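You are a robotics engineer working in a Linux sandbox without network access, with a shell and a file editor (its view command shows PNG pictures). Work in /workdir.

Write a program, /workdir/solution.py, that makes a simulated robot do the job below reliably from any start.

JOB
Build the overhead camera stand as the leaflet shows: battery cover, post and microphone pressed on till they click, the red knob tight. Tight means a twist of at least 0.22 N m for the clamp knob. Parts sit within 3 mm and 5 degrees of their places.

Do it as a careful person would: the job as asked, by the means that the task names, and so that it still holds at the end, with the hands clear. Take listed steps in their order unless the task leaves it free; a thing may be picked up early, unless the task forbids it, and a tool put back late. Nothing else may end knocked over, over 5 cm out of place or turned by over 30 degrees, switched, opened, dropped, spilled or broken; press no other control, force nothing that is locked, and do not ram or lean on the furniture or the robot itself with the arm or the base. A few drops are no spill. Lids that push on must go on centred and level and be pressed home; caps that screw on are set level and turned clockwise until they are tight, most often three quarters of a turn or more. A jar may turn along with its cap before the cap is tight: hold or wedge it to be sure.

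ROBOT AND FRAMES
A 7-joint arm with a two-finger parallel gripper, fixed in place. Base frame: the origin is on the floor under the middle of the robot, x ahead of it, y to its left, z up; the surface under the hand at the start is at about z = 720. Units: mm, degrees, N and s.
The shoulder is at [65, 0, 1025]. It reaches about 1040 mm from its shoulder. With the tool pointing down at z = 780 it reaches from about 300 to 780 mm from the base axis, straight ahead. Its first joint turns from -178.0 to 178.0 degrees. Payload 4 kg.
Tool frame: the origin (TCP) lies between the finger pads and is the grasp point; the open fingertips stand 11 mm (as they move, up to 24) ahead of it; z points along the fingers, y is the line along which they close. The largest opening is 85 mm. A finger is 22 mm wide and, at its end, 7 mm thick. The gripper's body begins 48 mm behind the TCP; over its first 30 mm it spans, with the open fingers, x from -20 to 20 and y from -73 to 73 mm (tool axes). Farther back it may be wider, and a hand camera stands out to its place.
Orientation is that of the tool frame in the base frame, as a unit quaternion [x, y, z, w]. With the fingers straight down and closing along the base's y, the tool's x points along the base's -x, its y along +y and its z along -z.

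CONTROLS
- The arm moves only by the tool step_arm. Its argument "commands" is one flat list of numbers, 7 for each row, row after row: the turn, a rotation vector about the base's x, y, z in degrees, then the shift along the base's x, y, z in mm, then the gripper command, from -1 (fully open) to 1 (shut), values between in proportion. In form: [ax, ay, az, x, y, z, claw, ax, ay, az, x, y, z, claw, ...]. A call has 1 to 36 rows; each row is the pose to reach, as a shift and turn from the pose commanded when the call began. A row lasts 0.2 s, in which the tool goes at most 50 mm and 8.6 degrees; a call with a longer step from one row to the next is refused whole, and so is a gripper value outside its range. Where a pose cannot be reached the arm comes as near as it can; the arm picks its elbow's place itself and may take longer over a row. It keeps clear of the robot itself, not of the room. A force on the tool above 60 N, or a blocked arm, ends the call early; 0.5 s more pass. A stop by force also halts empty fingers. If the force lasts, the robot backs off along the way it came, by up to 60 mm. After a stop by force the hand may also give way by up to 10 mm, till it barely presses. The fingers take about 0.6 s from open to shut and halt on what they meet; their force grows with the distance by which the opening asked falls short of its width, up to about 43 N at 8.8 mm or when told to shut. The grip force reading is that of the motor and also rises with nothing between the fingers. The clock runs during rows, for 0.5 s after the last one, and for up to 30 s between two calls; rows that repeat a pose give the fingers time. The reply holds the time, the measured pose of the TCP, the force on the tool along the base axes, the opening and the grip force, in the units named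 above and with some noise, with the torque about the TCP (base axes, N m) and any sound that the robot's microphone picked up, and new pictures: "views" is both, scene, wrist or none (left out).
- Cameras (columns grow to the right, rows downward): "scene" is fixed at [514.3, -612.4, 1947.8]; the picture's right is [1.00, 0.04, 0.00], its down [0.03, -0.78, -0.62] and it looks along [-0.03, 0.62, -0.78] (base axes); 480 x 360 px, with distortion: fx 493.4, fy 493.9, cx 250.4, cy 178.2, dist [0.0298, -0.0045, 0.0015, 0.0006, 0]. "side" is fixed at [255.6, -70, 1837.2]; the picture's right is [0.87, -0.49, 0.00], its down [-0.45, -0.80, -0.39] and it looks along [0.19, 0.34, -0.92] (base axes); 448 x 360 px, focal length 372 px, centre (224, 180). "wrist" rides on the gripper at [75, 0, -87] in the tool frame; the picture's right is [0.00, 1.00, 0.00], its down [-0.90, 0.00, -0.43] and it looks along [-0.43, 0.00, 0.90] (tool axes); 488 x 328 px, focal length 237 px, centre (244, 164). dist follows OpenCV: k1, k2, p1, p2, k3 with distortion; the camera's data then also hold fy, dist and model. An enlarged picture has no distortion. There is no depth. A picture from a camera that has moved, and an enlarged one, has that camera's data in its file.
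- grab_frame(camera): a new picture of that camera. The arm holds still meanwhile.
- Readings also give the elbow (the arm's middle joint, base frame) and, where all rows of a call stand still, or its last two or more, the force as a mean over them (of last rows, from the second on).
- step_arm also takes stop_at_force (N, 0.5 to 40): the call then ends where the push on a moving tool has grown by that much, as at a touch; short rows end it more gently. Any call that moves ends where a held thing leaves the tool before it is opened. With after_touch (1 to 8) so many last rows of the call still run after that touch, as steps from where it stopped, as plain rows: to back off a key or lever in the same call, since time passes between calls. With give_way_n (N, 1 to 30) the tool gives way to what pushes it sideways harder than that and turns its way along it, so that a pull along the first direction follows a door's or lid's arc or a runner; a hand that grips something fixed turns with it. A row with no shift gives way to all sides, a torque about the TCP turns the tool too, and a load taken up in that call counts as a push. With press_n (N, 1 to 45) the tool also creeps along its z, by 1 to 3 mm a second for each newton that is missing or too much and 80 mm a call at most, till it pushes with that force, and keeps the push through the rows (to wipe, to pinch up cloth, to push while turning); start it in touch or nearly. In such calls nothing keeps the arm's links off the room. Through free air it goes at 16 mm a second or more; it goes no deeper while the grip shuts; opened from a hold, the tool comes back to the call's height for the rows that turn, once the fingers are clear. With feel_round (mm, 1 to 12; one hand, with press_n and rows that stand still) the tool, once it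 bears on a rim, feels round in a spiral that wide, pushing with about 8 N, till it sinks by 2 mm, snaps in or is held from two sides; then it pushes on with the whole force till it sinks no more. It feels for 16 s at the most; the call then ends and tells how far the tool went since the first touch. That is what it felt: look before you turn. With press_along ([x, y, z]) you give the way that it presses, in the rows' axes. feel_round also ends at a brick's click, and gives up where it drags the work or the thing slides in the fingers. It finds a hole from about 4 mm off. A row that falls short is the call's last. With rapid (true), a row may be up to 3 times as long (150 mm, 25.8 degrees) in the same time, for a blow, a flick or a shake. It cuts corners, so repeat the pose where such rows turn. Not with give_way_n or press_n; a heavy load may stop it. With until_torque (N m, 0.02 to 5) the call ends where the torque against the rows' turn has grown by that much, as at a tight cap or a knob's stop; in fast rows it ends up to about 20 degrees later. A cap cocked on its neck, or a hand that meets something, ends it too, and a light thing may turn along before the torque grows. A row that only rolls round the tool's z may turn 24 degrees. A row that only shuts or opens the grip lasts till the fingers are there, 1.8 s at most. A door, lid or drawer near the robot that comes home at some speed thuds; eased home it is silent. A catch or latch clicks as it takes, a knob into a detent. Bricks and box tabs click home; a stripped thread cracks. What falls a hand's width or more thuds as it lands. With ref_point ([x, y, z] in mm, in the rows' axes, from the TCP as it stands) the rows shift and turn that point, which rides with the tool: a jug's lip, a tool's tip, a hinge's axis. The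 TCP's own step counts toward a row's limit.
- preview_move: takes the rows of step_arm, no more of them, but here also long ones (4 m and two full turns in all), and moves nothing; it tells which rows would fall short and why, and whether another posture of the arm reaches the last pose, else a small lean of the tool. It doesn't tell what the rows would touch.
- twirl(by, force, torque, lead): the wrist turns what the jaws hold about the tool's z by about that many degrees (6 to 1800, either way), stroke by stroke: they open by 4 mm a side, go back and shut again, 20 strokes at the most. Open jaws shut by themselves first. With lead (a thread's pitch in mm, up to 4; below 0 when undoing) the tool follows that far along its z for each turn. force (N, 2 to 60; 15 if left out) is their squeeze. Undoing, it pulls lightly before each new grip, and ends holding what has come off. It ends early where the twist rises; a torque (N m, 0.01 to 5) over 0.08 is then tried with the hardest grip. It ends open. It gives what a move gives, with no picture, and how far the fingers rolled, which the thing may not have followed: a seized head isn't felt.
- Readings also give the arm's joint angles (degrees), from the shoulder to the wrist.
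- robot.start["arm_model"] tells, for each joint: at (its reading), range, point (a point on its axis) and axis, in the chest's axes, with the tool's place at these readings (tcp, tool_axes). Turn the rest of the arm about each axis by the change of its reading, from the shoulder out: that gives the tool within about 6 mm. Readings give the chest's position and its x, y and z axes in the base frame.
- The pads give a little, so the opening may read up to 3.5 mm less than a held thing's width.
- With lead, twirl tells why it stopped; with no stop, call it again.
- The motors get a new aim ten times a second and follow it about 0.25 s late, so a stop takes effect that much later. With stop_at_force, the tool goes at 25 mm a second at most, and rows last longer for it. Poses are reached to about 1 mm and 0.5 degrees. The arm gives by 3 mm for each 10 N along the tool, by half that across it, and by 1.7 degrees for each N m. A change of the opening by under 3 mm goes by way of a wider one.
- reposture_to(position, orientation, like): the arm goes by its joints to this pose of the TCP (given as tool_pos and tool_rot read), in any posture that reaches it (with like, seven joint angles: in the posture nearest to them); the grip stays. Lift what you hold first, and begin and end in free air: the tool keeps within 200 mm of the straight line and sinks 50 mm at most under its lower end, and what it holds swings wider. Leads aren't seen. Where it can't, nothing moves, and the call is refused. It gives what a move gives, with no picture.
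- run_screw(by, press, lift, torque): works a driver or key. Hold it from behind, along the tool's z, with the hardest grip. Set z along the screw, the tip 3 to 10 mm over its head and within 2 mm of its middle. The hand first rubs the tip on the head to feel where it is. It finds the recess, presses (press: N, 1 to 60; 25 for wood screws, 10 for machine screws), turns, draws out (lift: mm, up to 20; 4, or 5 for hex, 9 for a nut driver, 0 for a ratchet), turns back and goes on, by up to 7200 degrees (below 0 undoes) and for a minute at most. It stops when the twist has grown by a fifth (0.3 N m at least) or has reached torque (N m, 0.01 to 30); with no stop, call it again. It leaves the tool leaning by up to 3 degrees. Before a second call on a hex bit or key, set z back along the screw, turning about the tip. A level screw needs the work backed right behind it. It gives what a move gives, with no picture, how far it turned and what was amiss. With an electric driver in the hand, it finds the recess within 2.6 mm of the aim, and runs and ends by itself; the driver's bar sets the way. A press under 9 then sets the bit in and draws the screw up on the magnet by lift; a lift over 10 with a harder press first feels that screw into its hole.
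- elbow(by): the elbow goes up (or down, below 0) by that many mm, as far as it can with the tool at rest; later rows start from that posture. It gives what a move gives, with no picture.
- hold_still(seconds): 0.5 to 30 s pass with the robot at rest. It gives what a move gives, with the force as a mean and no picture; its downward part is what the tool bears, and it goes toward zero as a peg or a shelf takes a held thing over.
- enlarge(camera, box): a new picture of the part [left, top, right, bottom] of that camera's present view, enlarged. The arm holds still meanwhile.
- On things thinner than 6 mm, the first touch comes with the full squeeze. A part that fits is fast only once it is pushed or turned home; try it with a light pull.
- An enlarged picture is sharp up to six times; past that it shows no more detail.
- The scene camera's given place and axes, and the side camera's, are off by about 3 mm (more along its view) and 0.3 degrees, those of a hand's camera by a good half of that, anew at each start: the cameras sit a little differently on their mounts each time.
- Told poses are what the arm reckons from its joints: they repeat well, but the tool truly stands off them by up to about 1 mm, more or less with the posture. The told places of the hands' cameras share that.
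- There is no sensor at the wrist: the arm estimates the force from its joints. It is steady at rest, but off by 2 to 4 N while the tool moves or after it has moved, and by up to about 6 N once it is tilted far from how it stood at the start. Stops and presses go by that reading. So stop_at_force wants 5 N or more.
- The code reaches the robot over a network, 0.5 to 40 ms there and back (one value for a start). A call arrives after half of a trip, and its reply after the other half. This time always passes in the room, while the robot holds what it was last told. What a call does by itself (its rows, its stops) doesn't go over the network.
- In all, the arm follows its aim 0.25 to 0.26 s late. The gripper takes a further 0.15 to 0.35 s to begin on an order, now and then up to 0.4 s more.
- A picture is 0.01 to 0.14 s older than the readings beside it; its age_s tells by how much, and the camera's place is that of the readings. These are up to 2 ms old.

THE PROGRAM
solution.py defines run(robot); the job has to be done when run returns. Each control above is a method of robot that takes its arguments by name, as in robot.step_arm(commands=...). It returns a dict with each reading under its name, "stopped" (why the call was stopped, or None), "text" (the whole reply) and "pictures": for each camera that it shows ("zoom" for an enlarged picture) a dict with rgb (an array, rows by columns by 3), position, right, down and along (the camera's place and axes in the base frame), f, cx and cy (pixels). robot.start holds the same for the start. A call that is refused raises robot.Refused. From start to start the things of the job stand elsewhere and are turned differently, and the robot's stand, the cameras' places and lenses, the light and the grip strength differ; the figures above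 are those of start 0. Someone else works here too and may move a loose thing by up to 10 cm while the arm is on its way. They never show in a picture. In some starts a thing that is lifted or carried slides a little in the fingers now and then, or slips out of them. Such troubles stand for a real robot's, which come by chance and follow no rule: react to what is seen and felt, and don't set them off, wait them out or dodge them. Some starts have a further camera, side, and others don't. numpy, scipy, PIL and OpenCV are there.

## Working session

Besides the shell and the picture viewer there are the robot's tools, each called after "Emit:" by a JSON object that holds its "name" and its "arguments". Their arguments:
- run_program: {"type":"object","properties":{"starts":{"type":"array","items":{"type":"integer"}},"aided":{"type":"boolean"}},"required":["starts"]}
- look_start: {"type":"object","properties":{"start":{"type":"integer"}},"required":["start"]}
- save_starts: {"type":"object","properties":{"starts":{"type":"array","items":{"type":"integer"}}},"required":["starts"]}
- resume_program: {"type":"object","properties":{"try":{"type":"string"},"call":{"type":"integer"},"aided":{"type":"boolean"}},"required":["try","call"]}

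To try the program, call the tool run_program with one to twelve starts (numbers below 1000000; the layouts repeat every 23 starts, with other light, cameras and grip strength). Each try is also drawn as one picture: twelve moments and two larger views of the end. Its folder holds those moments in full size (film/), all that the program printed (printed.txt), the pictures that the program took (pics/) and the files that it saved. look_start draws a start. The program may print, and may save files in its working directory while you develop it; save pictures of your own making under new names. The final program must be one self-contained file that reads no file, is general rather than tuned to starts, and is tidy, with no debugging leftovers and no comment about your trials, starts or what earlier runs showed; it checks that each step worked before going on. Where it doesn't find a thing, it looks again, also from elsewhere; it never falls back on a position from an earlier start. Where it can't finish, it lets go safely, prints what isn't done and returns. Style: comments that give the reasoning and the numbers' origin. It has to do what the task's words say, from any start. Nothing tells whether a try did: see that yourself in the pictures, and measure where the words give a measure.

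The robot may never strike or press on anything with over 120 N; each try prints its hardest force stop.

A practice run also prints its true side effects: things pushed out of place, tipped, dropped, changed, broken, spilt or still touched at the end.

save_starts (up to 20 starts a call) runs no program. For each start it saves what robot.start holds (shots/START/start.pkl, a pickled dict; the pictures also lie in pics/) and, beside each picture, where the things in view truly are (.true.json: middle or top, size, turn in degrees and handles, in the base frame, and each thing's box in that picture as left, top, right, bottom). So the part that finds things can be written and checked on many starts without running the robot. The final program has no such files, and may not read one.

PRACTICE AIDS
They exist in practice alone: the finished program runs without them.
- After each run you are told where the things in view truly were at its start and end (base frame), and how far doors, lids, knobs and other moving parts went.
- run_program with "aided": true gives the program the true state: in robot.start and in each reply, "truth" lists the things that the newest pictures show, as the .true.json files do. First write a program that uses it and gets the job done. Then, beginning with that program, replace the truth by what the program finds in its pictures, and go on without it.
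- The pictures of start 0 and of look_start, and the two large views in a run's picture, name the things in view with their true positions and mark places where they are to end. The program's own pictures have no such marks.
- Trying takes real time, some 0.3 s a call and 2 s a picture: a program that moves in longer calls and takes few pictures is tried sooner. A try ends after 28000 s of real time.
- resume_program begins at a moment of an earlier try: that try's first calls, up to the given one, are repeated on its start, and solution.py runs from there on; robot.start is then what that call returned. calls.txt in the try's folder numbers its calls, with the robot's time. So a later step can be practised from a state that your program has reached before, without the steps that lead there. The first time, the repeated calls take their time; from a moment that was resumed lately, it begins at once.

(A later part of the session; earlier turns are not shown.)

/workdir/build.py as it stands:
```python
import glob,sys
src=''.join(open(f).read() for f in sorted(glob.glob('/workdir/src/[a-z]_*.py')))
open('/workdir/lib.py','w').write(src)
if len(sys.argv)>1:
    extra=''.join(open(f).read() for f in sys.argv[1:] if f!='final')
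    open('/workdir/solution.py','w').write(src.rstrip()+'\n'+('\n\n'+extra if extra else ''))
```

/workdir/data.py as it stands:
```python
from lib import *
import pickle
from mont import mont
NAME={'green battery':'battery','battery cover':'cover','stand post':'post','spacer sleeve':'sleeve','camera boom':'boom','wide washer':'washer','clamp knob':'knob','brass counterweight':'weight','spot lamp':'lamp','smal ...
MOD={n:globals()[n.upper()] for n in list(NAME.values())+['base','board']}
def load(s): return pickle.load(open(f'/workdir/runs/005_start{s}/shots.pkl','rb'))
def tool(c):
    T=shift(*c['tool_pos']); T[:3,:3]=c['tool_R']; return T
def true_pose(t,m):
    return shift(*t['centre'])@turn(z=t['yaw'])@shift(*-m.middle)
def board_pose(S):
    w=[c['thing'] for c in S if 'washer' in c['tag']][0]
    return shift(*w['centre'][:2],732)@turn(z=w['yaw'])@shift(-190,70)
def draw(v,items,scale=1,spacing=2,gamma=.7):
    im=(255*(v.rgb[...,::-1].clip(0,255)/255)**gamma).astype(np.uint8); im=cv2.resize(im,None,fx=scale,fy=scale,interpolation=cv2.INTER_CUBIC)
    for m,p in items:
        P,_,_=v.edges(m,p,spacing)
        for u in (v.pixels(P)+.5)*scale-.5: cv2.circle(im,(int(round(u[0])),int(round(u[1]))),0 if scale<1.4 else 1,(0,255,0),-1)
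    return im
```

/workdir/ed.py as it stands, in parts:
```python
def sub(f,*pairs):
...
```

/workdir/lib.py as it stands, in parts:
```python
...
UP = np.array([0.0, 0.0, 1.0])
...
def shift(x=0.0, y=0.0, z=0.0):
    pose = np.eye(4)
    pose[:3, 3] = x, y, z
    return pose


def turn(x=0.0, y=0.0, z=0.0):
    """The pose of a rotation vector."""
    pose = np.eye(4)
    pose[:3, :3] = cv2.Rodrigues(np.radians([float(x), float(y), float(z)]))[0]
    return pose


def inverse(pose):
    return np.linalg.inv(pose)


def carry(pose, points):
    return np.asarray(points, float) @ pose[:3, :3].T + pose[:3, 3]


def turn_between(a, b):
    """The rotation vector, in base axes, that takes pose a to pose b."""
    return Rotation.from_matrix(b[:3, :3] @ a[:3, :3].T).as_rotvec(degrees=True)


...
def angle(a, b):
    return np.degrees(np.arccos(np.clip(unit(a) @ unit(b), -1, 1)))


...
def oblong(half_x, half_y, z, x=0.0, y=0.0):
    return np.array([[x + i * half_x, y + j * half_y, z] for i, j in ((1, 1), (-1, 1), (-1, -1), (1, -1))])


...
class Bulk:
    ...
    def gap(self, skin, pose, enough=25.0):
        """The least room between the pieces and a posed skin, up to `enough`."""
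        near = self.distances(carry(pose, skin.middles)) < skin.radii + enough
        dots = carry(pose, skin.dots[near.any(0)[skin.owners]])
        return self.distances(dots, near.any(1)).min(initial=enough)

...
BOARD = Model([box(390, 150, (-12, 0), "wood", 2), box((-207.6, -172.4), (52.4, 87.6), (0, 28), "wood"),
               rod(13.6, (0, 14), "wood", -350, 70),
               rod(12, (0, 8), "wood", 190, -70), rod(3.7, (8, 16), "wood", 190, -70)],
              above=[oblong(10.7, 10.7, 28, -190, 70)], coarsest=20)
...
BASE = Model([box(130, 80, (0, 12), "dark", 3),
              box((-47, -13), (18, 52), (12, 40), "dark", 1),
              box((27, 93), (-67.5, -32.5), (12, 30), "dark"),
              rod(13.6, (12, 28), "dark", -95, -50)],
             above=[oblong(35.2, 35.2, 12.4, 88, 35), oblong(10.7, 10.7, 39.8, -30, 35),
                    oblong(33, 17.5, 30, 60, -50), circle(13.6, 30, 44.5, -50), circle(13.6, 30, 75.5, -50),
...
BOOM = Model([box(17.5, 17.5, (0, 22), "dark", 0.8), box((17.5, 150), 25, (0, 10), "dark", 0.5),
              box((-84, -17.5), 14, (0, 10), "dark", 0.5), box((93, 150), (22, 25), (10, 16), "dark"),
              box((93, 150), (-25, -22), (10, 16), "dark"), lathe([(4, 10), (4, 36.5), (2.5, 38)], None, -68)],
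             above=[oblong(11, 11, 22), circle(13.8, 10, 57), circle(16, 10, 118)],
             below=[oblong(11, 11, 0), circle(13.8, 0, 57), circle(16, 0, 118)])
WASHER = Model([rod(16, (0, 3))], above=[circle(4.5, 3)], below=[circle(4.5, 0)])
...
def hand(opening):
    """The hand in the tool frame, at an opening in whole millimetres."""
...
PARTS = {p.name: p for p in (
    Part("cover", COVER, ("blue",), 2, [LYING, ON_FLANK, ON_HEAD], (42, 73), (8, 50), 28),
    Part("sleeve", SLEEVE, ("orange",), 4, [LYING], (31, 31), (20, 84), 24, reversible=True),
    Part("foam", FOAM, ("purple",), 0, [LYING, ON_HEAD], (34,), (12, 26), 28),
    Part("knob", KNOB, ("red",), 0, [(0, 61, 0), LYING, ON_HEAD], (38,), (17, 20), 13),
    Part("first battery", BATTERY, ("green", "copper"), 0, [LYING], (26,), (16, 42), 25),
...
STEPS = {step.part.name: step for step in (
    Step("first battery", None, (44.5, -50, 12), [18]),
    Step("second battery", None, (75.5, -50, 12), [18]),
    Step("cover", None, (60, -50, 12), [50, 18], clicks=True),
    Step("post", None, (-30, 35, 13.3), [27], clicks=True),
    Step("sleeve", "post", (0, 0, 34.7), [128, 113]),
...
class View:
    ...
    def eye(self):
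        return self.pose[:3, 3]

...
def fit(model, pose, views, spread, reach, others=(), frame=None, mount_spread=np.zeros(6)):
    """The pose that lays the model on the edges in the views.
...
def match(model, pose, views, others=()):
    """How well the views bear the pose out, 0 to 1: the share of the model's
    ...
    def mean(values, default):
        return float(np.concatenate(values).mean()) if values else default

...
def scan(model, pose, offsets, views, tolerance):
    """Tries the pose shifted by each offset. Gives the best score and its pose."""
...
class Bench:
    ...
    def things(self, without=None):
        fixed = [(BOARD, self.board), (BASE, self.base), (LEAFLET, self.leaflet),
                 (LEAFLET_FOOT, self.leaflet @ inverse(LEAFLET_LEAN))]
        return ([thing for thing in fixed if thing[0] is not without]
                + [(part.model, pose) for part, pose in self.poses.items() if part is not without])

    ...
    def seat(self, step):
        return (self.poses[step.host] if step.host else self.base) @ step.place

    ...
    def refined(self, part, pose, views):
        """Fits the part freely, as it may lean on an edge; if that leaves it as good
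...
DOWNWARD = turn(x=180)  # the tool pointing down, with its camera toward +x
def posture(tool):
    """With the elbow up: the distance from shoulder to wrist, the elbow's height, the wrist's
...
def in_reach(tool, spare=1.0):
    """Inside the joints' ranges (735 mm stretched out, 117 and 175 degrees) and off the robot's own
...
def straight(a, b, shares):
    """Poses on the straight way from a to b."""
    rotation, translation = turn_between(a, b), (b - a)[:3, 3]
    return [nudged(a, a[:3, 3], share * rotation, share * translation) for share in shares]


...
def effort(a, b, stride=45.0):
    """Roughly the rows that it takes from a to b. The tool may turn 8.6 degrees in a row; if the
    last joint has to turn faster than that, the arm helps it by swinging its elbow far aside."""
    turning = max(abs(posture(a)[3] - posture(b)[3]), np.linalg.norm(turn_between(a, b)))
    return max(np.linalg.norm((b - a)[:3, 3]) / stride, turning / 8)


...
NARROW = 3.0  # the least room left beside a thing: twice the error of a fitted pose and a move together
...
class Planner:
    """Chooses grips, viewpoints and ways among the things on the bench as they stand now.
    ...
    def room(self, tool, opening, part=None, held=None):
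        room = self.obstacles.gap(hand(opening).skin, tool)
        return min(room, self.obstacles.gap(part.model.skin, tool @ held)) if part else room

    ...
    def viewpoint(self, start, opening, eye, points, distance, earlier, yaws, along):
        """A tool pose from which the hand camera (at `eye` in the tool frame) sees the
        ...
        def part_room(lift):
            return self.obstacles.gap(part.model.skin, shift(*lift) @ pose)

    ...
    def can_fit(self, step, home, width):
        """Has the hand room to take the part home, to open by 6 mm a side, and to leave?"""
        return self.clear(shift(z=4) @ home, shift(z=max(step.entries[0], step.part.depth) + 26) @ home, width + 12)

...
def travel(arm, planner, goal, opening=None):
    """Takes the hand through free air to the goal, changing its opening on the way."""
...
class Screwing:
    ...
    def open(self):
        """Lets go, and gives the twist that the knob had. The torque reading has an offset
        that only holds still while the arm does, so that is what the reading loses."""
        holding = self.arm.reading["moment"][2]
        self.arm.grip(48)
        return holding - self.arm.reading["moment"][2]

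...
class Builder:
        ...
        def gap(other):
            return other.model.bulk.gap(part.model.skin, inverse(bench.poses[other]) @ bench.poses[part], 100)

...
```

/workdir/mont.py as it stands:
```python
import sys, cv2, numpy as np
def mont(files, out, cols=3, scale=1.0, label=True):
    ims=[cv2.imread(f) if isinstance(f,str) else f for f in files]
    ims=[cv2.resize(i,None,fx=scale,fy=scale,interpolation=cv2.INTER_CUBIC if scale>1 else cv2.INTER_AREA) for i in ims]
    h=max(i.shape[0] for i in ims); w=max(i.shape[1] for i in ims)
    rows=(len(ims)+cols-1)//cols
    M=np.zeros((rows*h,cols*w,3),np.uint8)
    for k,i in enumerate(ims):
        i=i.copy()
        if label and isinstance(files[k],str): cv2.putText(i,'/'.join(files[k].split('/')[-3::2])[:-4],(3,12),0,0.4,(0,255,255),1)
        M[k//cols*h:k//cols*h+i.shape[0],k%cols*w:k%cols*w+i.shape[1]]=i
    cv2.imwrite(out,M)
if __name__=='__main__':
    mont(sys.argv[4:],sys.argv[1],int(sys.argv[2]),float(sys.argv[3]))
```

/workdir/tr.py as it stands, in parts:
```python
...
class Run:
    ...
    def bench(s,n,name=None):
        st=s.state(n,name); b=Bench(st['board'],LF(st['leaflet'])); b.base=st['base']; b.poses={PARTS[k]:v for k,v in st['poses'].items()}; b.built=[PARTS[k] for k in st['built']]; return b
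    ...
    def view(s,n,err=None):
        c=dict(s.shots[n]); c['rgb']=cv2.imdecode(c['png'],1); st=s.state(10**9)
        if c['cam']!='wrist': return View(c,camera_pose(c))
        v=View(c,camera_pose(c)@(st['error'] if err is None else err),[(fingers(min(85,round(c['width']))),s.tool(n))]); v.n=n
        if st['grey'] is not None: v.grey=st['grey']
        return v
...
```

```bash
cd /workdir && cat > tmp/q.py <<'E'
from tr import *
import glob
for rn in sorted(r[5:] for r in glob.glob('runs/0[23][134]_start*')):
    try: R=Run(rn)
    except Exception as e: continue
    for (n,name),st in list(R.states.items()):
        if name!='inspect': continue
        ns=[m for m in R.shots if m>n][:2]; part=R.shots[ns[0]]['tag'].split(':')[-1]
        if part not in('boom','weight'): continue
        step=STEPS[part]; b=R.bench(n,name); model=step.part.model
        views=[R.view(m) for m in ns]; seat=b.seat(step)
        if model in (BOOM,WASHER): seat=seat@shift(z=1.5 if model is BOOM else 2.5)@turn(y=5)
        o=b.things(step.part); pose=fit(model,seat,views,(1,1.5,1,.7,.7,.7),3+model.radius/15,o,seat); sc=match(model,pose,views,o); fs,free=b.refined(step.part,seat,views)
        d=inverse(seat)@pose; f=inverse(seat)@free
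        print(rn,part,d[:3,3],turn_between(np.eye(4),d),'%.2f'%sc,'| free',f[:3,3],turn_between(np.eye(4),f),'%.2f'%fs)
E
OMP_NUM_THREADS=1 python3 -c "exec(open('tmp/q.py').read())"; grep -n "boom" runs/031_start57/log.txt | grep -v "^\S* *\. " | cut -c1-170 | head -40
```

```text
021_start27 boom [ 0.89  0.61 -0.61] [-0.04  0.   -0.33] 0.67 | free [ 0.93  0.71 -1.05] [ 0.15 -0.12 -0.36] 0.60
021_start27 weight [-0.16 -0.31  1.27] [-0.9   0.19 -0.04] 0.71 | free [-0.15 -0.32  1.33] [-0.56  1.   98.01] 0.64
021_start5 boom [0.59 1.52 0.46] [-0.59  0.39 -2.19] 0.71 | free [0.62 1.64 0.31] [-0.58  0.34 -2.26] 0.64
021_start5 weight [ 0.06  0.14 -0.  ] [-0.55  0.26  0.1 ] 0.63 | free [ 0.05  0.12 -0.05] [-0.22  0.68 94.02] 0.57
021_start9 boom [-0.63  1.75 -0.38] [ 0.31 -0.4  -0.16] 0.76 | free [-0.72  1.7  -0.46] [-0.72 -0.51 -0.1 ] 0.68
021_start9 weight [-0.28 -0.08  0.42] [ 0.66 -0.09 -0.03] 0.84 | free [-0.29 -0.11  0.44] [  0.64   0.38 -76.01] 0.75
023_start12 boom [ 0.3   1.15 -0.42] [-1.26  0.81  0.23] 0.61 | free [ 0.56  1.39 -0.92] [-1.71  0.72  0.12] 0.55
023_start23 boom [ 0.61  1.17 -0.64] [-1.26 -0.1   0.13] 0.71 | free [ 0.68  1.32 -0.84] [-1.32 -0.16  0.08] 0.64
023_start23 weight [-0.08  0.5   0.75] [-0.37  0.37 -0.1 ] 0.75 | free [-0.06  0.52  0.83] [-0.16  0.53 62.48] 0.68
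023_start25 boom [-0.07  1.18  0.16] [ 0.59 -0.06 -0.18] 0.77 | free [-0.09  1.38  0.11] [ 0.97  0.06 -0.2 ] 0.69
023_start25 weight [ 0.42 -0.02  0.07] [0.54 0.1  0.09] 0.65 | free [ 0.44  0.01 -0.01] [ 0.56 -0.47 88.22] 0.58
023_start29 boom [ 0.64  1.83 -0.06] [-0.37  0.03 -0.05] 0.77 | free [ 0.67  1.92 -0.16] [-0.33  0.   -0.08] 0.70
023_start29 weight [-0.04  0.37  0.41] [ 0.97  0.03 -0.11] 0.72 | free [0.02 0.38 0.5 ] [   0.38    1.34 -149.72] 0.65
023_start31 boom [-0.72  1.11 -0.8 ] [ 0.04 -0.17 -0.16] 0.77 | free [-0.81  1.27 -0.98] [ 0.18 -0.23 -0.21] 0.69
023_start31 weight [-1.41 -0.01  0.63] [ 0.49  0.33 -0.01] 0.75 | free [-1.44  0.    0.61] [ 0.7  -0.05 81.94] 0.68
023_start9 boom [-0.66  1.5  -0.54] [-0.29 -0.2  -0.28] 0.76 | free [-0.77  1.51 -0.7 ] [-0.95 -0.32 -0.24] 0.68
023_start9 weight [-1.59  0.06  0.26] [ 0.81 -0.07 -0.01] 0.83 | free [-1.64  0.04  0.31] [  0.76   0.43 -60.46] 0.74
024_start12 boom [-1.62  0.6   0.02] [0.03 0.18 0.32] 0.61 | free [-1.67  0.65 -0.12] [0.26 0.05 0.12] 0.53
024_start12 weight [-0.31  0.3   0.84] [ 1.07 -0.02 -0.07] 0.73 | free [-0.29  0.31  0.88] [  0.16  -1.69 166.82] 0.66
024_start23 boom [ 1.81 -2.13  0.7 ] [ 0.97  5.29 -1.38] 0.08 | free [-5.84 -3.06 18.22] [-174.78    0.64    7.03] 0.10
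024_start24 boom [ 0.02  1.38 -0.38] [ 0.62 -0.46  0.07] 0.69 | free [-0.09  1.7  -0.93] [ 0.85 -0.46  0.06] 0.63
024_start24 weight [ 0.24 -0.21  0.73] [-0.82  0.15 -0.  ] 0.67 | free [ 0.29 -0.22  0.83] [-0.69  0.71 76.66] 0.60
024_start30 boom [-1.12  0.11 -0.79] [-1.49 -0.14 -0.16] 0.69 | free [-1.19  0.03 -0.72] [-1.82 -0.13 -0.18] 0.62
024_start30 weight [0.05 0.6  0.32] [ 1.68 -0.25  0.21] 0.80 | free [0.08 0.64 0.28] [   0.7     2.62 -167.38] 0.72
024_start33 boom [-0.99  0.5  -0.88] [-1.6  -0.48  0.01] 0.66 | free [-1.11  0.61 -1.09] [-1.66 -0.55 -0.06] 0.59
024_start33 weight [-0.11 -0.05  2.05] [-0.66  0.15  0.02] 0.62 | free [-0.05 -0.01  2.29] [ -0.22   0.95 133.4 ] 0.56
024_start34 boom [-0.9   0.42 -0.42] [-0.83 -0.11 -0.48] 0.76 | free [-0.95  0.42 -0.4 ] [-0.88 -0.12 -0.49] 0.68
024_start34 weight [ 0.22 -0.32  0.35] [ 0.97  0.04 -0.06] 0.77 | free [ 0.21 -0.31  0.37] [   0.64    1.03 -111.5 ] 0.69
031_start49 boom [-0.73  0.26  0.13] [ 0.13 -0.19 -0.12] 0.74 | free [-0.79  0.27  0.19] [ 0.17 -0.21 -0.12] 0.66
031_start50 boom [-0.74  0.41 -0.89] [ 0.26 -0.23  0.17] 0.65 | free [-0.73  0.53 -1.5 ] [ 0.53 -0.46  0.13] 0.58
031_start50 weight [-0.26 -0.48  0.36] [-0.2   0.1  -0.05] 0.73 | free [-0.28 -0.49  0.38] [  0.21   0.38 177.88] 0.66
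031_start51 boom [-0.96  0.27 -1.11] [-1.33 -0.13 -0.12] 0.66 | free [-0.9   0.47 -1.52] [-1.33 -0.24 -0.21] 0.59
031_start51 weight [-0.29 -0.49  0.75] [ 1.7  -0.23 -0.07] 0.79 | free [-0.32 -0.51  0.82] [ -0.    -2.64 164.47] 0.70
031_start53 boom [-1.11  0.11  0.54] [ 0.19  0.12 -0.43] 0.65 | free [-1.12  0.21  0.41] [ 0.26  0.05 -0.5 ] 0.58
031_start56 boom [-0.68  1.46 -0.19] [ 0.6  -0.33 -0.34] 0.73 | free [-0.83  1.68 -0.49] [ 0.77 -0.34 -0.35] 0.66
031_start57 boom [0.2  1.54 0.29] [ 0.65 -4.86  0.39] 0.37 | free [-1.04  1.25 20.08] [-178.23   -0.4    -0.77] 0.55
33: < search boom = 0.65 [418.5 152.4 731.8]/0 cpu 19 ERR [ 2.4 -1.4 -0.1] tilt 0.0/0 yaw 142.2/143.0
56:       match boom 0.66 ERR [ 1.3 -1.6 -0.3] tilt 0.4/0 yaw 142.9/143.0
57:       match boom 0.66 ERR [ 1.4 -1.6 -0.2] tilt 0.0/0 yaw 142.9/143.0
58: < look_closely boom = True cpu 1 
71:      boom [417.7 152.5 731.8]/0 ERR [ 1.4 -1.6 -0.2] tilt 0.0/0 yaw 142.9/143.0
384:> do boom @ 247
385: > fetch boom @ 247
388:       match boom 0.72 ERR [ 1.5 -1.1 -1.4] tilt 1.8/0 yaw 142.9/143.0
389:       match boom 0.69 ERR [ 1.6 -0.9 -0.3] tilt 0.0/0 yaw 143.0/143.0
390:  < look_closely boom = True cpu 1 
391:  < fitting_grip boom = grip(pitch 0 tcp [ 0.  0. 27.] open 59 lift [ 0.  0. 35.]) cpu 0 
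392:  > pick boom grip(pitch 0 tcp [ 0.  0. 27.] open 59 lift [ 0.  0. 35.]) @ 251
394:       match boom 0.74 ERR [ 0.6 -0.3 -0.2] tilt 0.0/0 yaw 143.0/143.0
399:  < pick boom = None cpu 0 
400: < fetch boom = None cpu 1 
401: > take_aim boom @ 257
405:## injected drop boom
408:> recover boom it has slipped out of the fingers @ 260
417:  < search boom = 0.63 [339.6 234.1 760.3]/161 cpu 13 ERR [ 1.1 -1.5  0.4] tilt 161.4/163 yaw -57.0/-57.0
419:< recover boom = None cpu 15 
420:> do boom @ 269
421: > fetch boom @ 269
424:       match boom 0.64 ERR [ 0.5 -0.5  0.6] tilt 163.5/163 yaw -57.0/-57.0
425:   < search boom = 0.58 [339.7 235.5 760.8]/163 cpu 115 ERR [ 0.5 -0.5  0.6] tilt 163.5/163 yaw -57.0/-57.0
426:  < look_closely boom = True cpu 115 
427:  < fitting_grip boom = None cpu 0 
428:  > stand_up boom 1.00 @ 273
429:   < righting boom = grip(pitch 140 tcp [-9.  0. -2.] open 59 lift [ 0.  0. 35.]) 90 cpu 0 
430:   > pick boom grip(pitch 140 tcp [-9.  0. -2.] open 59 lift [ 0.  0. 35.]) @ 273
432:       match boom 0.80 ERR [-0.4  0.7  0.2] tilt 163.4/163 yaw -57.0/-57.0
437:   < pick boom = None cpu 0 
439:       match boom 0.67 ERR [ 0.2  0.6 -0.1] tilt 163.4/164 yaw -57.0/-57.0
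440:       match boom 0.67 ERR [ 0.1  0.7 -0. ] tilt 163.4/164 yaw -57.0/-57.0
444:       match boom 0.74 ERR [-0.5 -1.1 -0. ] tilt 89.9/90 yaw 179.4/172.0
445:       match boom 0.74 ERR [-0.5 -1.1  0.2] tilt 89.9/90 yaw 177.6/172.0
453:  < stand_up boom = True cpu 1 
457:       match boom 0.08 ERR [ 94.8 -54.5 115.8] tilt 87.7/178 yaw 160.2/-30.0
458:   < search boom = 0.61 [124.  434.6 754.6]/178 cpu 124 ERR [ 0.8  0.3 -0.7] tilt 177.8/178 yaw -30.2/-30.0
461:       match boom 0.70 ERR [ 0.7  1.1 -0.6] tilt 177.7/178 yaw -30.2/-30.0
462:  < look_closely boom = True cpu 125 
```

```bash
cd /workdir && awk 'length>120{print FILENAME":"FNR": "length": "$0}' src/*.py; cat ed.py
```

```text
src/a_geom.py:178: 121:             dots = np.array(list(itertools.product(*[np.linspace(-1, 1, int(2 * h / spacing) + 2) for h in solid.half])))
src/b_models.py:26: 122:              above=[oblong(8.6, 8.6, 147.5), oblong(15.4, 15.4, 34)], below=[oblong(9.4, 9.4, 0), oblong(15.4, 15.4, 26)])
src/c_vision.py:80: 122:             shares = [(c * c * xx + 2 * c * s * xy + s * s * yy) / (xx + yy + 1e-9) for c, s in zip(np.cos(a), np.sin(a))]
src/d_bench.py:157: 128:             presence *= np.where(on_pad if "busy" in part.colours else on_base, 0.4, np.interp(off_board, (100, 300), (1, 0.4)))
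src/e_arm.py:138: 121:         self.reading = self.robot.reposture_to(position=self.aim[:3, 3].tolist(), orientation=upright.as_quat().tolist(),
src/f_plan.py:40: 126:                 and all(self.room(pose, opening) >= self.spare * NARROW for pose in straight(a, b, np.linspace(0, 1, count))))
src/f_plan.py:56: 121:             needed = min(room - 1 + 0.2 * (np.linalg.norm((pose - end)[:2, 3]) + np.linalg.norm(turn_between(pose, end)))
src/f_plan.py:127: 124:             lifts = [35 * UP, 70 * UP] + [carry(turn(z=yaw), (far, 0, 15)) for far in (40, 90) for yaw in range(0, 360, 45)]
src/f_plan.py:129: 121:                      if part_room(lift) > 5 * self.spare and all(part_room(k * lift / 6) > now - 1 for k in range(1, 6)))
src/f_plan.py:144: 125:         return next((spin for _, spin, home in sorted(options, key=lambda o: o[0]) if self.can_fit(step, home, width)), None)
src/f_plan.py:179: 125:         dots = np.vstack([carry(pose, model.skin.dots[model.skin.owners >= (model is BOARD)]) for model, pose in self.things]
src/f_plan.py:183: 128:         cost = np.linalg.norm(spots - near, axis=1) + 6 * np.maximum(70 - room, 0) + 120 * (spots[:, 2] < bench.board[2, 3] - 6)
src/f_plan.py:208: 122:             tools.sort(key=lambda t: effort(start, t) + max(40 - posture(t)[2], 0) + 60 * abs((t @ held)[:3, 2] @ outward)
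src/f_plan.py:235: 121:                              spin, pitch, height, depth, x) for height, depth, x in holds if abs(abs(pitch) - tilt) < 72]
src/f_plan.py:262: 124:                 tool = next((t for t in tools if all(itself.gap(hand(0).skin, t @ shift(z=-d)) > 2 for d in (0, 20))), None)
src/g_eyes.py:58: 123:             tool = planner.viewpoint(self.arm.aim, self.arm.width, self.mount[:3, 3], points, distance, views, yaws, along)
src/g_eyes.py:107: 130:         _, rough = max((scan(BASE, bench.base @ turn(z=yaw), offsets, views, 3) for yaw in range(-46, 47, 2)), key=lambda t: t[0])
def sub(f,*pairs):
    import glob
    p=glob.glob('/workdir/src/%s_*.py'%f)[0] if len(f)==1 else f; s=open(p).read()
    for a,b in zip(pairs[::2],pairs[1::2]):
        if isinstance(a,tuple):
            i=s.index(a[0]); j=s.index(a[1],i+1) if a[1] else len(s); s=s[:i]+b+s[j:]
        else:
            assert s.count(a)==1,(s.count(a),a)
            s=s.replace(a,b)
    open(p,'w').write(s)
```

```bash
cd /workdir && cp -r src bak/src_031b && cat > tmp/e.py <<'E'
from ed import sub
sub('a','''            dots = np.array(list(itertools.product(*[np.linspace(-1, 1, int(2 * h / spacing) + 2) for h in solid.half])))
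''','''            ticks = [np.linspace(-1, 1, int(2 * half / spacing) + 2) for half in solid.half]
            dots = np.array(list(itertools.product(*ticks)))
''',
'''nothing else. A part that lies or is out of the upright hand's reach is first
stood on a free spot. Each part is lowered by touch, pressed or screwed where the
job says so, and looked at again before the next one is fetched.
''','''nothing else. A part that lies or is out of the upright hand's reach is first
stood on a free spot; one that has fallen into a tight spot is pushed out of it.
Each part is lowered by touch, pressed or screwed where the job says so, and
looked at again before the next one is fetched.
''')
sub('b','''oblong(15.4, 15.4, 34)], below=[oblong(9.4''','''oblong(15.4, 15.4, 34)],
             below=[oblong(9.4''')
sub('c','''            shares = [(c * c * xx + 2 * c * s * xy + s * s * yy) / (xx + yy + 1e-9) for c, s in zip(np.cos(a), np.sin(a))]
''','''            shares = [(c * c * xx + 2 * c * s * xy + s * s * yy) / (xx + yy + 1e-9)
                      for c, s in zip(np.cos(a), np.sin(a))]
''')
sub('d','''            presence *= np.where(on_pad if "busy" in part.colours else on_base, 0.4, np.interp(off_board, (100, 300), (1, 0.4)))
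''','''            alike = on_pad if "busy" in part.colours else on_base
            presence *= np.where(alike, 0.4, np.interp(off_board, (100, 300), (1, 0.4)))
''')
sub('e','''        upright = Rotation.from_matrix((turn(z=bearing) @ DOWNWARD)[:3, :3])
        self.reading = self.robot.reposture_to(position=self.aim[:3, 3].tolist(), orientation=upright.as_quat().tolist(),
''','''        upright = Rotation.from_matrix((turn(z=bearing) @ DOWNWARD)[:3, :3]).as_quat()
        self.reading = self.robot.reposture_to(position=self.aim[:3, 3].tolist(), orientation=upright.tolist(),
''')
sub('f','''        count = int(np.linalg.norm((b - a)[:3, 3]) / 12) + 2
        return (in_reach(a, self.spare) and in_reach(b, self.spare)
                and all(self.room(pose, opening) >= self.spare * NARROW for pose in straight(a, b, np.linspace(0, 1, count))))
''','''        shares = np.linspace(0, 1, int(np.linalg.norm((b - a)[:3, 3]) / 12) + 2)
        return (in_reach(a, self.spare) and in_reach(b, self.spare)
                and all(self.room(pose, opening) >= self.spare * NARROW for pose in straight(a, b, shares)))
''',
'''room - 1 + 0.2 * (np.linalg.norm((pose - end)[:2, 3]) + np.linalg.norm(turn_between(pose, end)))''','''room - 1 + (np.linalg.norm((pose - end)[:2, 3]) + np.linalg.norm(turn_between(pose, end))) / 5''',
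'''            lifts = [35 * UP, 70 * UP] + [carry(turn(z=yaw), (far, 0, 15)) for far in (40, 90) for yaw in range(0, 360, 45)]
            lifts = (lift for lift in lifts
                     if part_room(lift) > 5 * self.spare and all(part_room(k * lift / 6) > now - 1 for k in range(1, 6)))
''','''            aslant = [carry(turn(z=yaw), (far, 0, 15)) for far in (40, 90) for yaw in range(0, 360, 45)]
            lifts = (lift for lift in [35 * UP, 70 * UP] + aslant if part_room(lift) > 5 * self.spare
                     and all(part_room(k * lift / 6) > now - 1 for k in range(1, 6)))
''',
'''        return next((spin for _, spin, home in sorted(options, key=lambda o: o[0]) if self.can_fit(step, home, width)), None)
''','''        options.sort(key=lambda o: o[0])
        return next((spin for _, spin, home in options if self.can_fit(step, home, width)), None)
''',
'''        dots = np.vstack([carry(pose, model.skin.dots[model.skin.owners >= (model is BOARD)]) for model, pose in self.things]
                         + [snag[:3, 3] for snag in bench.snags])
''','''        dots = np.vstack([carry(pose, model.skin.dots[model.skin.owners >= (model is BOARD)])  # all but its plate
                          for model, pose in self.things] + [snag[:3, 3] for snag in bench.snags])
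''',
'''        cost = np.linalg.norm(spots - near, axis=1) + 6 * np.maximum(70 - room, 0) + 120 * (spots[:, 2] < bench.board[2, 3] - 6)
''','''        off_board = spots[:, 2] < bench.board[2, 3] - 6
        cost = np.linalg.norm(spots - near, axis=1) + 6 * np.maximum(70 - room, 0) + 120 * off_board
''',
'''            tools.sort(key=lambda t: effort(start, t) + max(40 - posture(t)[2], 0) + 60 * abs((t @ held)[:3, 2] @ outward)
                       + 100 * (not in_reach(t)))
''','''            tools.sort(key=lambda t: effort(start, t) + max(40 - posture(t)[2], 0)
                       + 60 * abs((t @ held)[:3, 2] @ outward) + 100 * (not in_reach(t)))
''',
'''                options += [(cost + abs(height - heights.mean()) / 40 + 8 / depth + abs(x) / 100, tilt,
                             spin, pitch, height, depth, x) for height, depth, x in holds if abs(abs(pitch) - tilt) < 72]
''','''                options += [(cost + abs(height - heights.mean()) / 40 + 8 / depth + abs(x) / 100,
                             tilt, spin, pitch, height, depth, x)
                            for height, depth, x in holds if abs(abs(pitch) - tilt) < 72]
''',
'''                tool = next((t for t in tools if all(itself.gap(hand(0).skin, t @ shift(z=-d)) > 2 for d in (0, 20))), None)
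''','''                tools = (t for t in tools if all(itself.gap(hand(0).skin, t @ shift(z=-d)) > 2 for d in (0, 20)))
                tool = next(tools, None)
''')
sub('g','''        planner, views = Planner(self.bench), []
        for _ in range(count):
            tool = planner.viewpoint(self.arm.aim, self.arm.width, self.mount[:3, 3], points, distance, views, yaws, along)
            if tool is not None:
                travel(self.arm, planner, tool)
''','''        arm, planner, views = self.arm, Planner(self.bench), []
        for _ in range(count):
            tool = planner.viewpoint(arm.aim, arm.width, self.mount[:3, 3], points, distance, views, yaws, along)
            if tool is not None:
                travel(arm, planner, tool)
''',
'''        _, rough = max((scan(BASE, bench.base @ turn(z=yaw), offsets, views, 3) for yaw in range(-46, 47, 2)), key=lambda t: t[0])
''','''        tries = [scan(BASE, bench.base @ turn(z=yaw), offsets, views, 3) for yaw in range(-46, 47, 2)]
        _, rough = max(tries, key=lambda t: t[0])
''')
sub('h','''np.linalg.norm((pose - seat)[:3, 3]) > 3:''','''np.linalg.norm((pose - seat)[:3, 3]) > 3.5:''')
E
python3 -c "exec(open('tmp/e.py').read())" && awk 'length>120{print FILENAME":"FNR": "length}' src/*.py; python3 build.py dev/trace.py && OMP_NUM_THREADS=1 timeout 500 python3 t12.py lost; df -h /workdir | tail -1; du -sh runs
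```

```text
031_start49 [546, 548] 0.6117308805882841 (array([524.91, 287.79, 893.43]), np.float64(0.0023833213293260103)) 8.49553370475769
(True, [])
031_start56 [240, 242] 0.8763350684219483 (array([540.86, 215.88, 801.68]), np.float64(0.0011663369876802698)) 1.6868772506713867
(True, [])
0.08590190040200486 92.80769342449238
50.0 0
/dev/vda        252G  4.6G   77G   6% /
3.2G	runs
```

```bash
cd /workdir && grep -n "boom" runs/031_start57/log.txt | grep -v "^\S* *\. " | cut -c1-150 | sed -n 41,70p; cat > tmp/q.py <<'E'
from tr import *
R=Run('031_start57'); ns=R.ns('look_closely:boom'); print(ns); P=PARTS['boom']
for k in (2,3):
    v=ns[-k:]; b=R.bench(v[-1]+1); 
    s,p=b.refined(P,b.poses[P],[R.view(n) for n in v]); print(angle(b.poses[P][:3,2],UP),'->',s,angle(p[:3,2],UP))
E
OMP_NUM_THREADS=1 python3 -c "exec(open('tmp/q.py').read())"
```

```text
463:  < fitting_grip boom = None cpu 0 
464:  > stand_up boom 1.00 @ 298
465:   < righting boom = grip(pitch 130 tcp [-10.   0.  -1.] open 59 lift [ 0.  0. 35.]) 90 cpu 0 
466:   > pick boom grip(pitch 130 tcp [-10.   0.  -1.] open 59 lift [ 0.  0. 35.]) @ 298
468:       match boom 0.79 ERR [ 1.   0.3 -0.6] tilt 177.6/178 yaw -30.2/-30.0
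473:   < pick boom = None cpu 0 
475:       match boom 0.82 ERR [ 0.9  0.7 -0.1] tilt 177.1/177 yaw -29.9/-30.0
476:       match boom 0.84 ERR [-0.4  1.5 -0. ] tilt 177.1/177 yaw -29.9/-30.0
480:       match boom 0.94 ERR [-0.6 -0.  -1.6] tilt 89.7/90 yaw 110.2/142.0
481:       match boom 0.86 ERR [-1.8  0.2 -0.1] tilt 89.0/90 yaw 136.8/142.0
489:  < stand_up boom = True cpu 1 
493:       match boom 0.09 ERR [ 99.6 -26.5 125.7] tilt 88.5/176 yaw 105.9/-15.0
494:   < search boom = 0.48 [ 38.2 469.8 731.3]/4 cpu 109 ERR [-1.8  1.7 26.3] tilt 4.1/176 yaw -14.2/-15.0
497:       match boom 0.56 ERR [-1.2  1.  27.6] tilt 4.5/176 yaw -14.5/-15.0
498:       match boom 0.48 ERR [-0.3  1.6 24.8] tilt 0.0/176 yaw -14.5/-15.0
499:   < search boom = 0.55 [ 38.7 470.8 730.3]/5 cpu 108 ERR [-2.3  1.5 26.2] tilt 5.4/176 yaw -14.6/-15.0
500:  < look_closely boom = True cpu 218 
501:  < fitting_grip boom = grip(pitch 0 tcp [ 0.  0. 27.] open 59 lift [ 0.  0. 35.]) cpu 0 
502:  > pick boom grip(pitch 0 tcp [ 0.  0. 27.] open 59 lift [ 0.  0. 35.]) @ 323
504:       match boom 0.60 ERR [-2.   1.1 26.4] tilt 5.5/176 yaw -14.6/-15.0
509:  < pick boom = None cpu 0 
510: < fetch boom = None cpu 460 
511: > take_aim boom @ 329
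515:       match boom 0.58 ERR [ 1.7 -0.5 26.8] tilt 0.6/178 yaw -44.7/-45.0
516:       match boom 0.59 ERR [ 1.1  0.2 28.1] tilt 1.2/178 yaw -44.7/-45.0
517:       match boom 0.59 ERR [ 1.1  0.1 28. ] tilt 1.2/178 yaw -44.6/-45.0
519: < take_aim boom = [516.1 360.8 898.1]/179 cpu 1 ERR [1.2 0.  0.8] tilt 0.3/0 yaw -44.7/45.0
520: > lower boom [516.1 360.8 898.1]/179 @ 333
527: < lower boom = False cpu 0 
528: > take_aim boom @ 339
[59, 61, 249, 251, 271, 273, 290, 292, 294, 296, 298, 315, 317, 319, 321, 323]
5.422179075489559 -> 0.499320194471158 175.92412941192478
5.422179075489559 -> 0.47410311935483856 175.83869159793068
```

Emit:
{"name": "run_program", "arguments": {"starts": [13,14,15,16,17,18]}}

```text
start 13: the program ran to its end; ended at 918 s after 536 calls; force stops 0; side effects: none; picture: runs/032_start13/film.png
truly, at the start (base frame, mm): green battery middle [81.0, 482.0, 757.0], turned 107.0 degrees; green battery middle [230.0, 351.0, 757.0], turned 62.0 degrees; spacer sleeve middle [192.0, 690.0, 766.0], turned 155.0 degrees; camera boom middle [376.0, 245.0, 751.0], turned -45.0 degrees; wide washer middle [523.0, 127.0, 741.0], turned -45.0 degrees; brass counterweight middle [759.0, 180.0, 743.0], turned 129.0 degrees; spot lamp middle [427.0, 91.0, 736.0], turned 30.0 degrees; small camera middle [662.0, 204.0, 754.0], turned 73.0 degrees; foam windscreen middle [621.0, 125.0, 752.0], turned 157.0 degrees; battery cover middle [175.0, 465.0, 760.0], turned 29.0 degrees; stand post middle [274.0, 497.0, 813.0], turned 107.0 degrees; clamp knob middle [756.0, 15.0, 733.0], turned -39.0 degrees; pencil microphone middle [240.0, 607.0, 769.0], turned -45.0 degrees; camera parts board middle [438.0, 311.0, 740.0], turned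 -45.0 degrees; camera stand base middle [477.0, 349.0, 752.0], turned -45.0 degrees
truly, at the end (base frame, mm): green battery middle [494.0, 262.0, 769.0], turned -27.0 degrees; green battery middle [473.0, 283.0, 769.0], turned 38.0 degrees; spacer sleeve middle [480.0, 396.0, 826.0], turned 135.0 degrees; camera boom middle [504.0, 373.0, 891.0], turned -45.0 degrees; wide washer middle [480.0, 397.0, 895.0], turned -55.0 degrees; brass counterweight middle [433.0, 445.0, 893.0], turned -144.0 degrees; spot lamp middle [520.0, 357.0, 886.0], turned -5.0 degrees; small camera middle [563.0, 313.0, 888.0], turned -45.0 degrees; foam windscreen middle [373.0, 382.0, 813.0], turned -171.0 degrees; battery cover middle [484.0, 272.0, 772.0], turned 135.0 degrees; stand post middle [480.0, 396.0, 826.0], turned 46.0 degrees; clamp knob middle [480.0, 396.0, 910.0], turned 84.0 degrees; pencil microphone middle [374.0, 382.0, 782.0], turned -29.0 degrees; camera parts board middle [438.0, 311.0, 740.0], turned -45.0 degrees; camera stand base middle [477.0, 350.0, 752.0], turned -45.0 degrees
first battery: it has been moved
The stand is built.

start 14: the program ran to its end; ended at 981 s after 599 calls; force stops 0; side effects: none; picture: runs/032_start14/film.png
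truly, at the start (base frame, mm): green battery middle [520.0, 273.0, 757.0], turned -16.0 degrees; green battery middle [585.0, 507.0, 745.0], turned -73.0 degrees; spacer sleeve middle [676.0, 343.0, 778.0], turned -123.0 degrees; camera boom middle [430.0, 140.0, 751.0], turned -84.0 degrees; wide washer middle [459.0, -130.0, 741.0], turned -90.0 degrees; brass counterweight middle [440.0, -45.0, 743.0], turned 49.0 degrees; spot lamp middle [746.0, -302.0, 736.0], turned -83.0 degrees; small camera middle [621.0, -371.0, 742.0], turned -160.0 degrees; foam windscreen middle [492.0, -278.0, 752.0], turned -79.0 degrees; battery cover middle [527.0, 432.0, 760.0], turned -43.0 degrees; stand post middle [641.0, 482.0, 801.0], turned 16.0 degrees; clamp knob middle [647.0, -238.0, 745.0], turned -7.0 degrees; pencil microphone middle [599.0, 410.0, 769.0], turned -90.0 degrees; camera stand base middle [584.0, 60.0, 752.0], turned -90.0 degrees; camera parts board middle [529.0, 60.0, 740.0], turned -90.0 degrees; camera stand leaflet middle [844.0, -64.0, 853.0], turned -85.0 degrees
truly, at the end (base frame, mm): green battery middle [534.0, -16.0, 769.0], turned -131.0 degrees; green battery middle [534.0, 15.0, 769.0], turned -129.0 degrees; spacer sleeve middle [619.0, 89.0, 826.0], turned 179.0 degrees; camera boom middle [620.0, 57.0, 891.0], turned -90.0 degrees; wide washer middle [620.0, 90.0, 895.0], turned -98.0 degrees; brass counterweight middle [620.0, 158.0, 893.0], turned 88.0 degrees; spot lamp middle [619.0, 33.0, 886.0], turned -129.0 degrees; small camera middle [619.0, -28.0, 888.0], turned 90.0 degrees; foam windscreen middle [534.0, 154.0, 813.0], turned -31.0 degrees; battery cover middle [534.0, -1.0, 772.0], turned -90.0 degrees; stand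 post middle [619.0, 89.0, 826.0], turned 0.0 degrees; clamp knob middle [619.0, 89.0, 910.0], turned 117.0 degrees; pencil microphone middle [534.0, 154.0, 782.0], turned -80.0 degrees; camera parts board middle [529.0, 60.0, 740.0], turned -90.0 degrees; camera stand base middle [584.0, 59.0, 752.0], turned -90.0 degrees
The stand is built.

start 15: the program ran to its end; ended at 1037 s after 626 calls; force stops 0; side effects: none; picture: runs/032_start15/film.png
truly, at the start (base frame, mm): green battery middle [380.0, 409.0, 757.0], turned 66.0 degrees; green battery middle [135.0, 469.0, 733.0], turned 42.0 degrees; spacer sleeve middle [245.0, 466.0, 778.0], turned 80.0 degrees; camera boom middle [397.0, 153.0, 751.0], turned -40.0 degrees; wide washer middle [593.0, 56.0, 741.0], turned -45.0 degrees; brass counterweight middle [639.0, -95.0, 743.0], turned 91.0 degrees; spot lamp middle [805.0, 19.0, 748.0], turned 138.0 degrees; small camera middle [785.0, -86.0, 742.0], turned -93.0 degrees; foam windscreen middle [590.0, -16.0, 752.0], turned 26.0 degrees; battery cover middle [429.0, 554.0, 757.0], turned 30.0 degrees; stand post middle [231.0, 673.0, 733.0], turned -70.0 degrees; clamp knob middle [805.0, 127.0, 745.0], turned 22.0 degrees; pencil microphone middle [310.0, 537.0, 769.0], turned -45.0 degrees; camera parts board middle [508.0, 240.0, 740.0], turned -45.0 degrees; camera stand base middle [547.0, 279.0, 752.0], turned -45.0 degrees
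truly, at the end (base frame, mm): green battery middle [565.0, 191.0, 769.0], turned -27.0 degrees; green battery middle [544.0, 211.0, 769.0], turned -59.0 degrees; spacer sleeve middle [550.0, 325.0, 826.0], turned 45.0 degrees; camera boom middle [574.0, 302.0, 891.0], turned -46.0 degrees; wide washer middle [551.0, 326.0, 895.0], turned -42.0 degrees; brass counterweight middle [504.0, 374.0, 893.0], turned 111.0 degrees; spot lamp middle [591.0, 285.0, 886.0], turned 128.0 degrees; small camera middle [634.0, 242.0, 888.0], turned 135.0 degrees; foam windscreen middle [445.0, 311.0, 813.0], turned 61.0 degrees; battery cover middle [555.0, 201.0, 772.0], turned 135.0 degrees; stand post middle [551.0, 325.0, 826.0], turned 135.0 degrees; clamp knob middle [551.0, 325.0, 910.0], turned 151.0 degrees; pencil microphone middle [445.0, 311.0, 782.0], turned -24.0 degrees; camera parts board middle [509.0, 240.0, 740.0], turned -45.0 degrees; camera stand base middle [548.0, 279.0, 752.0], turned -45.0 degrees
first battery: it has been moved
The stand is built.

start 16: the program ran to its end; ended at 848 s after 509 calls; force stops 0; side effects: none; picture: runs/032_start16/film.png
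truly, at the start (base frame, mm): green battery middle [287.0, 573.0, 757.0], turned -58.0 degrees; green battery middle [141.0, 548.0, 757.0], turned 20.0 degrees; spacer sleeve middle [226.0, 588.0, 778.0], turned -66.0 degrees; camera boom middle [376.0, 315.0, 751.0], turned -45.0 degrees; wide washer middle [523.0, 197.0, 741.0], turned -45.0 degrees; brass counterweight middle [627.0, 177.0, 743.0], turned -36.0 degrees; spot lamp middle [689.0, 33.0, 736.0], turned 8.0 degrees; small camera middle [782.0, 215.0, 754.0], turned 153.0 degrees; foam windscreen middle [590.0, 64.0, 752.0], turned 110.0 degrees; battery cover middle [121.0, 691.0, 748.0], turned 129.0 degrees; stand post middle [320.0, 611.0, 813.0], turned 42.0 degrees; clamp knob middle [648.0, 88.0, 745.0], turned -40.0 degrees; pencil microphone middle [240.0, 678.0, 769.0], turned -45.0 degrees; camera parts board middle [438.0, 381.0, 740.0], turned -45.0 degrees; camera stand base middle [477.0, 420.0, 752.0], turned -45.0 degrees
truly, at the end (base frame, mm): green battery middle [473.0, 353.0, 769.0], turned -43.0 degrees; green battery middle [494.0, 331.0, 769.0], turned -113.0 degrees; spacer sleeve middle [480.0, 466.0, 826.0], turned -136.0 degrees; camera boom middle [503.0, 443.0, 891.0], turned -46.0 degrees; wide washer middle [480.0, 467.0, 895.0], turned -82.0 degrees; brass counterweight middle [432.0, 515.0, 893.0], turned -16.0 degrees; spot lamp middle [519.0, 426.0, 886.0], turned -15.0 degrees; small camera middle [561.0, 382.0, 888.0], turned 134.0 degrees; foam windscreen middle [374.0, 451.0, 813.0], turned 165.0 degrees; battery cover middle [483.0, 342.0, 772.0], turned -45.0 degrees; stand post middle [480.0, 466.0, 826.0], turned 45.0 degrees; clamp knob middle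 [480.0, 466.0, 910.0], turned 92.0 degrees; pencil microphone middle [374.0, 452.0, 782.0], turned -28.0 degrees; camera parts board middle [438.0, 381.0, 740.0], turned -45.0 degrees; camera stand base middle [476.0, 420.0, 752.0], turned -45.0 degrees
boom: it has been moved
The stand is built.

start 17: the program ran to its end; ended at 2849 s after 1792 calls; force stops 0; side effects: none; picture: runs/032_start17/film.png
truly, at the start (base frame, mm): green battery middle [175.0, 574.0, 745.0], turned -150.0 degrees; green battery middle [280.0, 267.0, 757.0], turned -179.0 degrees; spacer sleeve middle [434.0, 486.0, 778.0], turned -88.0 degrees; camera boom middle [141.0, 376.0, 747.0], turned -38.0 degrees; wide washer middle [558.0, 91.0, 741.0], turned -45.0 degrees; brass counterweight middle [558.0, -39.0, 738.0], turned -179.0 degrees; spot lamp middle [376.0, 225.0, 748.0], turned -138.0 degrees; small camera middle [781.0, 255.0, 741.0], turned -30.0 degrees; foam windscreen middle [904.0, 22.0, 737.0], turned -136.0 degrees; battery cover middle [194.0, 518.0, 760.0], turned -140.0 degrees; stand post middle [326.0, 589.0, 813.0], turned 70.0 degrees; clamp knob middle [769.0, 50.0, 745.0], turned -34.0 degrees; pencil microphone middle [275.0, 572.0, 769.0], turned -45.0 degrees; camera parts board middle [473.0, 275.0, 740.0], turned -45.0 degrees; camera stand base middle [512.0, 314.0, 752.0], turned -45.0 degrees
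truly, at the end (base frame, mm): green battery middle [508.0, 248.0, 769.0], turned 128.0 degrees; green battery middle [530.0, 226.0, 769.0], turned 82.0 degrees; spacer sleeve middle [515.0, 361.0, 826.0], turned -136.0 degrees; camera boom middle [539.0, 338.0, 891.0], turned -45.0 degrees; wide washer middle [515.0, 362.0, 895.0], turned -55.0 degrees; brass counterweight middle [468.0, 409.0, 893.0], turned -41.0 degrees; spot lamp middle [556.0, 322.0, 886.0], turned 167.0 degrees; small camera middle [685.0, 149.0, 753.0], turned 15.0 degrees; foam windscreen middle [904.0, 22.0, 737.0], turned -136.0 degrees; battery cover middle [519.0, 237.0, 772.0], turned 135.0 degrees; stand post middle [516.0, 361.0, 826.0], turned 45.0 degrees; clamp knob middle [516.0, 361.0, 910.0], turned 98.0 degrees; pencil microphone middle [275.0, 572.0, 769.0], turned -45.0 degrees; camera parts board middle [473.0, 275.0, 740.0], turned -45.0 degrees
camera: it won't stand up
camera: it won't stand up
camera: it won't stand up
camera: it won't stand up
camera: it won't stand up
camera: it won't stand up
camera: it won't stand up
camera: it won't stand up
Gave up: it won't stand up
Not done: the camera isn't in place; the mic isn't in place; the foam isn't in place

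start 18: the program ran to its end; ended at 1540 s after 914 calls; force stops 0; side effects: none; picture: runs/032_start18/film.png
truly, at the start (base frame, mm): green battery middle [221.0, 519.0, 757.0], turned -91.0 degrees; green battery middle [142.0, 304.0, 745.0], turned -66.0 degrees; spacer sleeve middle [17.0, 451.0, 778.0], turned -43.0 degrees; camera boom middle [305.0, 245.0, 751.0], turned -45.0 degrees; wide washer middle [452.0, 127.0, 741.0], turned -45.0 degrees; brass counterweight middle [724.0, 184.0, 738.0], turned 31.0 degrees; spot lamp middle [293.0, 152.0, 736.0], turned -53.0 degrees; small camera middle [637.0, -3.0, 742.0], turned -33.0 degrees; foam windscreen middle [700.0, 285.0, 740.0], turned 178.0 degrees; battery cover middle [64.0, 628.0, 748.0], turned 164.0 degrees; stand post middle [93.0, 468.0, 813.0], turned -14.0 degrees; clamp knob middle [697.0, 108.0, 745.0], turned -173.0 degrees; pencil microphone middle [169.0, 607.0, 769.0], turned -45.0 degrees; camera stand base middle [406.0, 349.0, 752.0], turned -45.0 degrees; camera parts board middle [367.0, 310.0, 740.0], turned -45.0 degrees
truly, at the end (base frame, mm): green battery middle [402.0, 284.0, 769.0], turned -125.0 degrees; green battery middle [423.0, 262.0, 769.0], turned 167.0 degrees; spacer sleeve middle [409.0, 396.0, 826.0], turned -136.0 degrees; camera boom middle [433.0, 374.0, 891.0], turned -45.0 degrees; wide washer middle [409.0, 397.0, 895.0], turned -42.0 degrees; brass counterweight middle [362.0, 446.0, 893.0], turned 130.0 degrees; spot lamp middle [449.0, 357.0, 886.0], turned -95.0 degrees; small camera middle [492.0, 313.0, 888.0], turned -45.0 degrees; foam windscreen middle [303.0, 382.0, 813.0], turned 35.0 degrees; battery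 cover middle [413.0, 273.0, 772.0], turned -45.0 degrees; stand post middle [409.0, 396.0, 826.0], turned -45.0 degrees; clamp knob middle [409.0, 396.0, 910.0], turned -55.0 degrees; pencil microphone middle [303.0, 382.0, 782.0], turned 68.0 degrees; camera stand base middle [406.0, 350.0, 752.0], turned -45.0 degrees; camera parts board middle [367.0, 311.0, 740.0], turned -45.0 degrees
first battery: it has been moved
foam: there is no way to set it down
foam: it doesn't sit in its place
foam: there is no way to set it down
foam: it has slipped out of the fingers
The stand is built.
```

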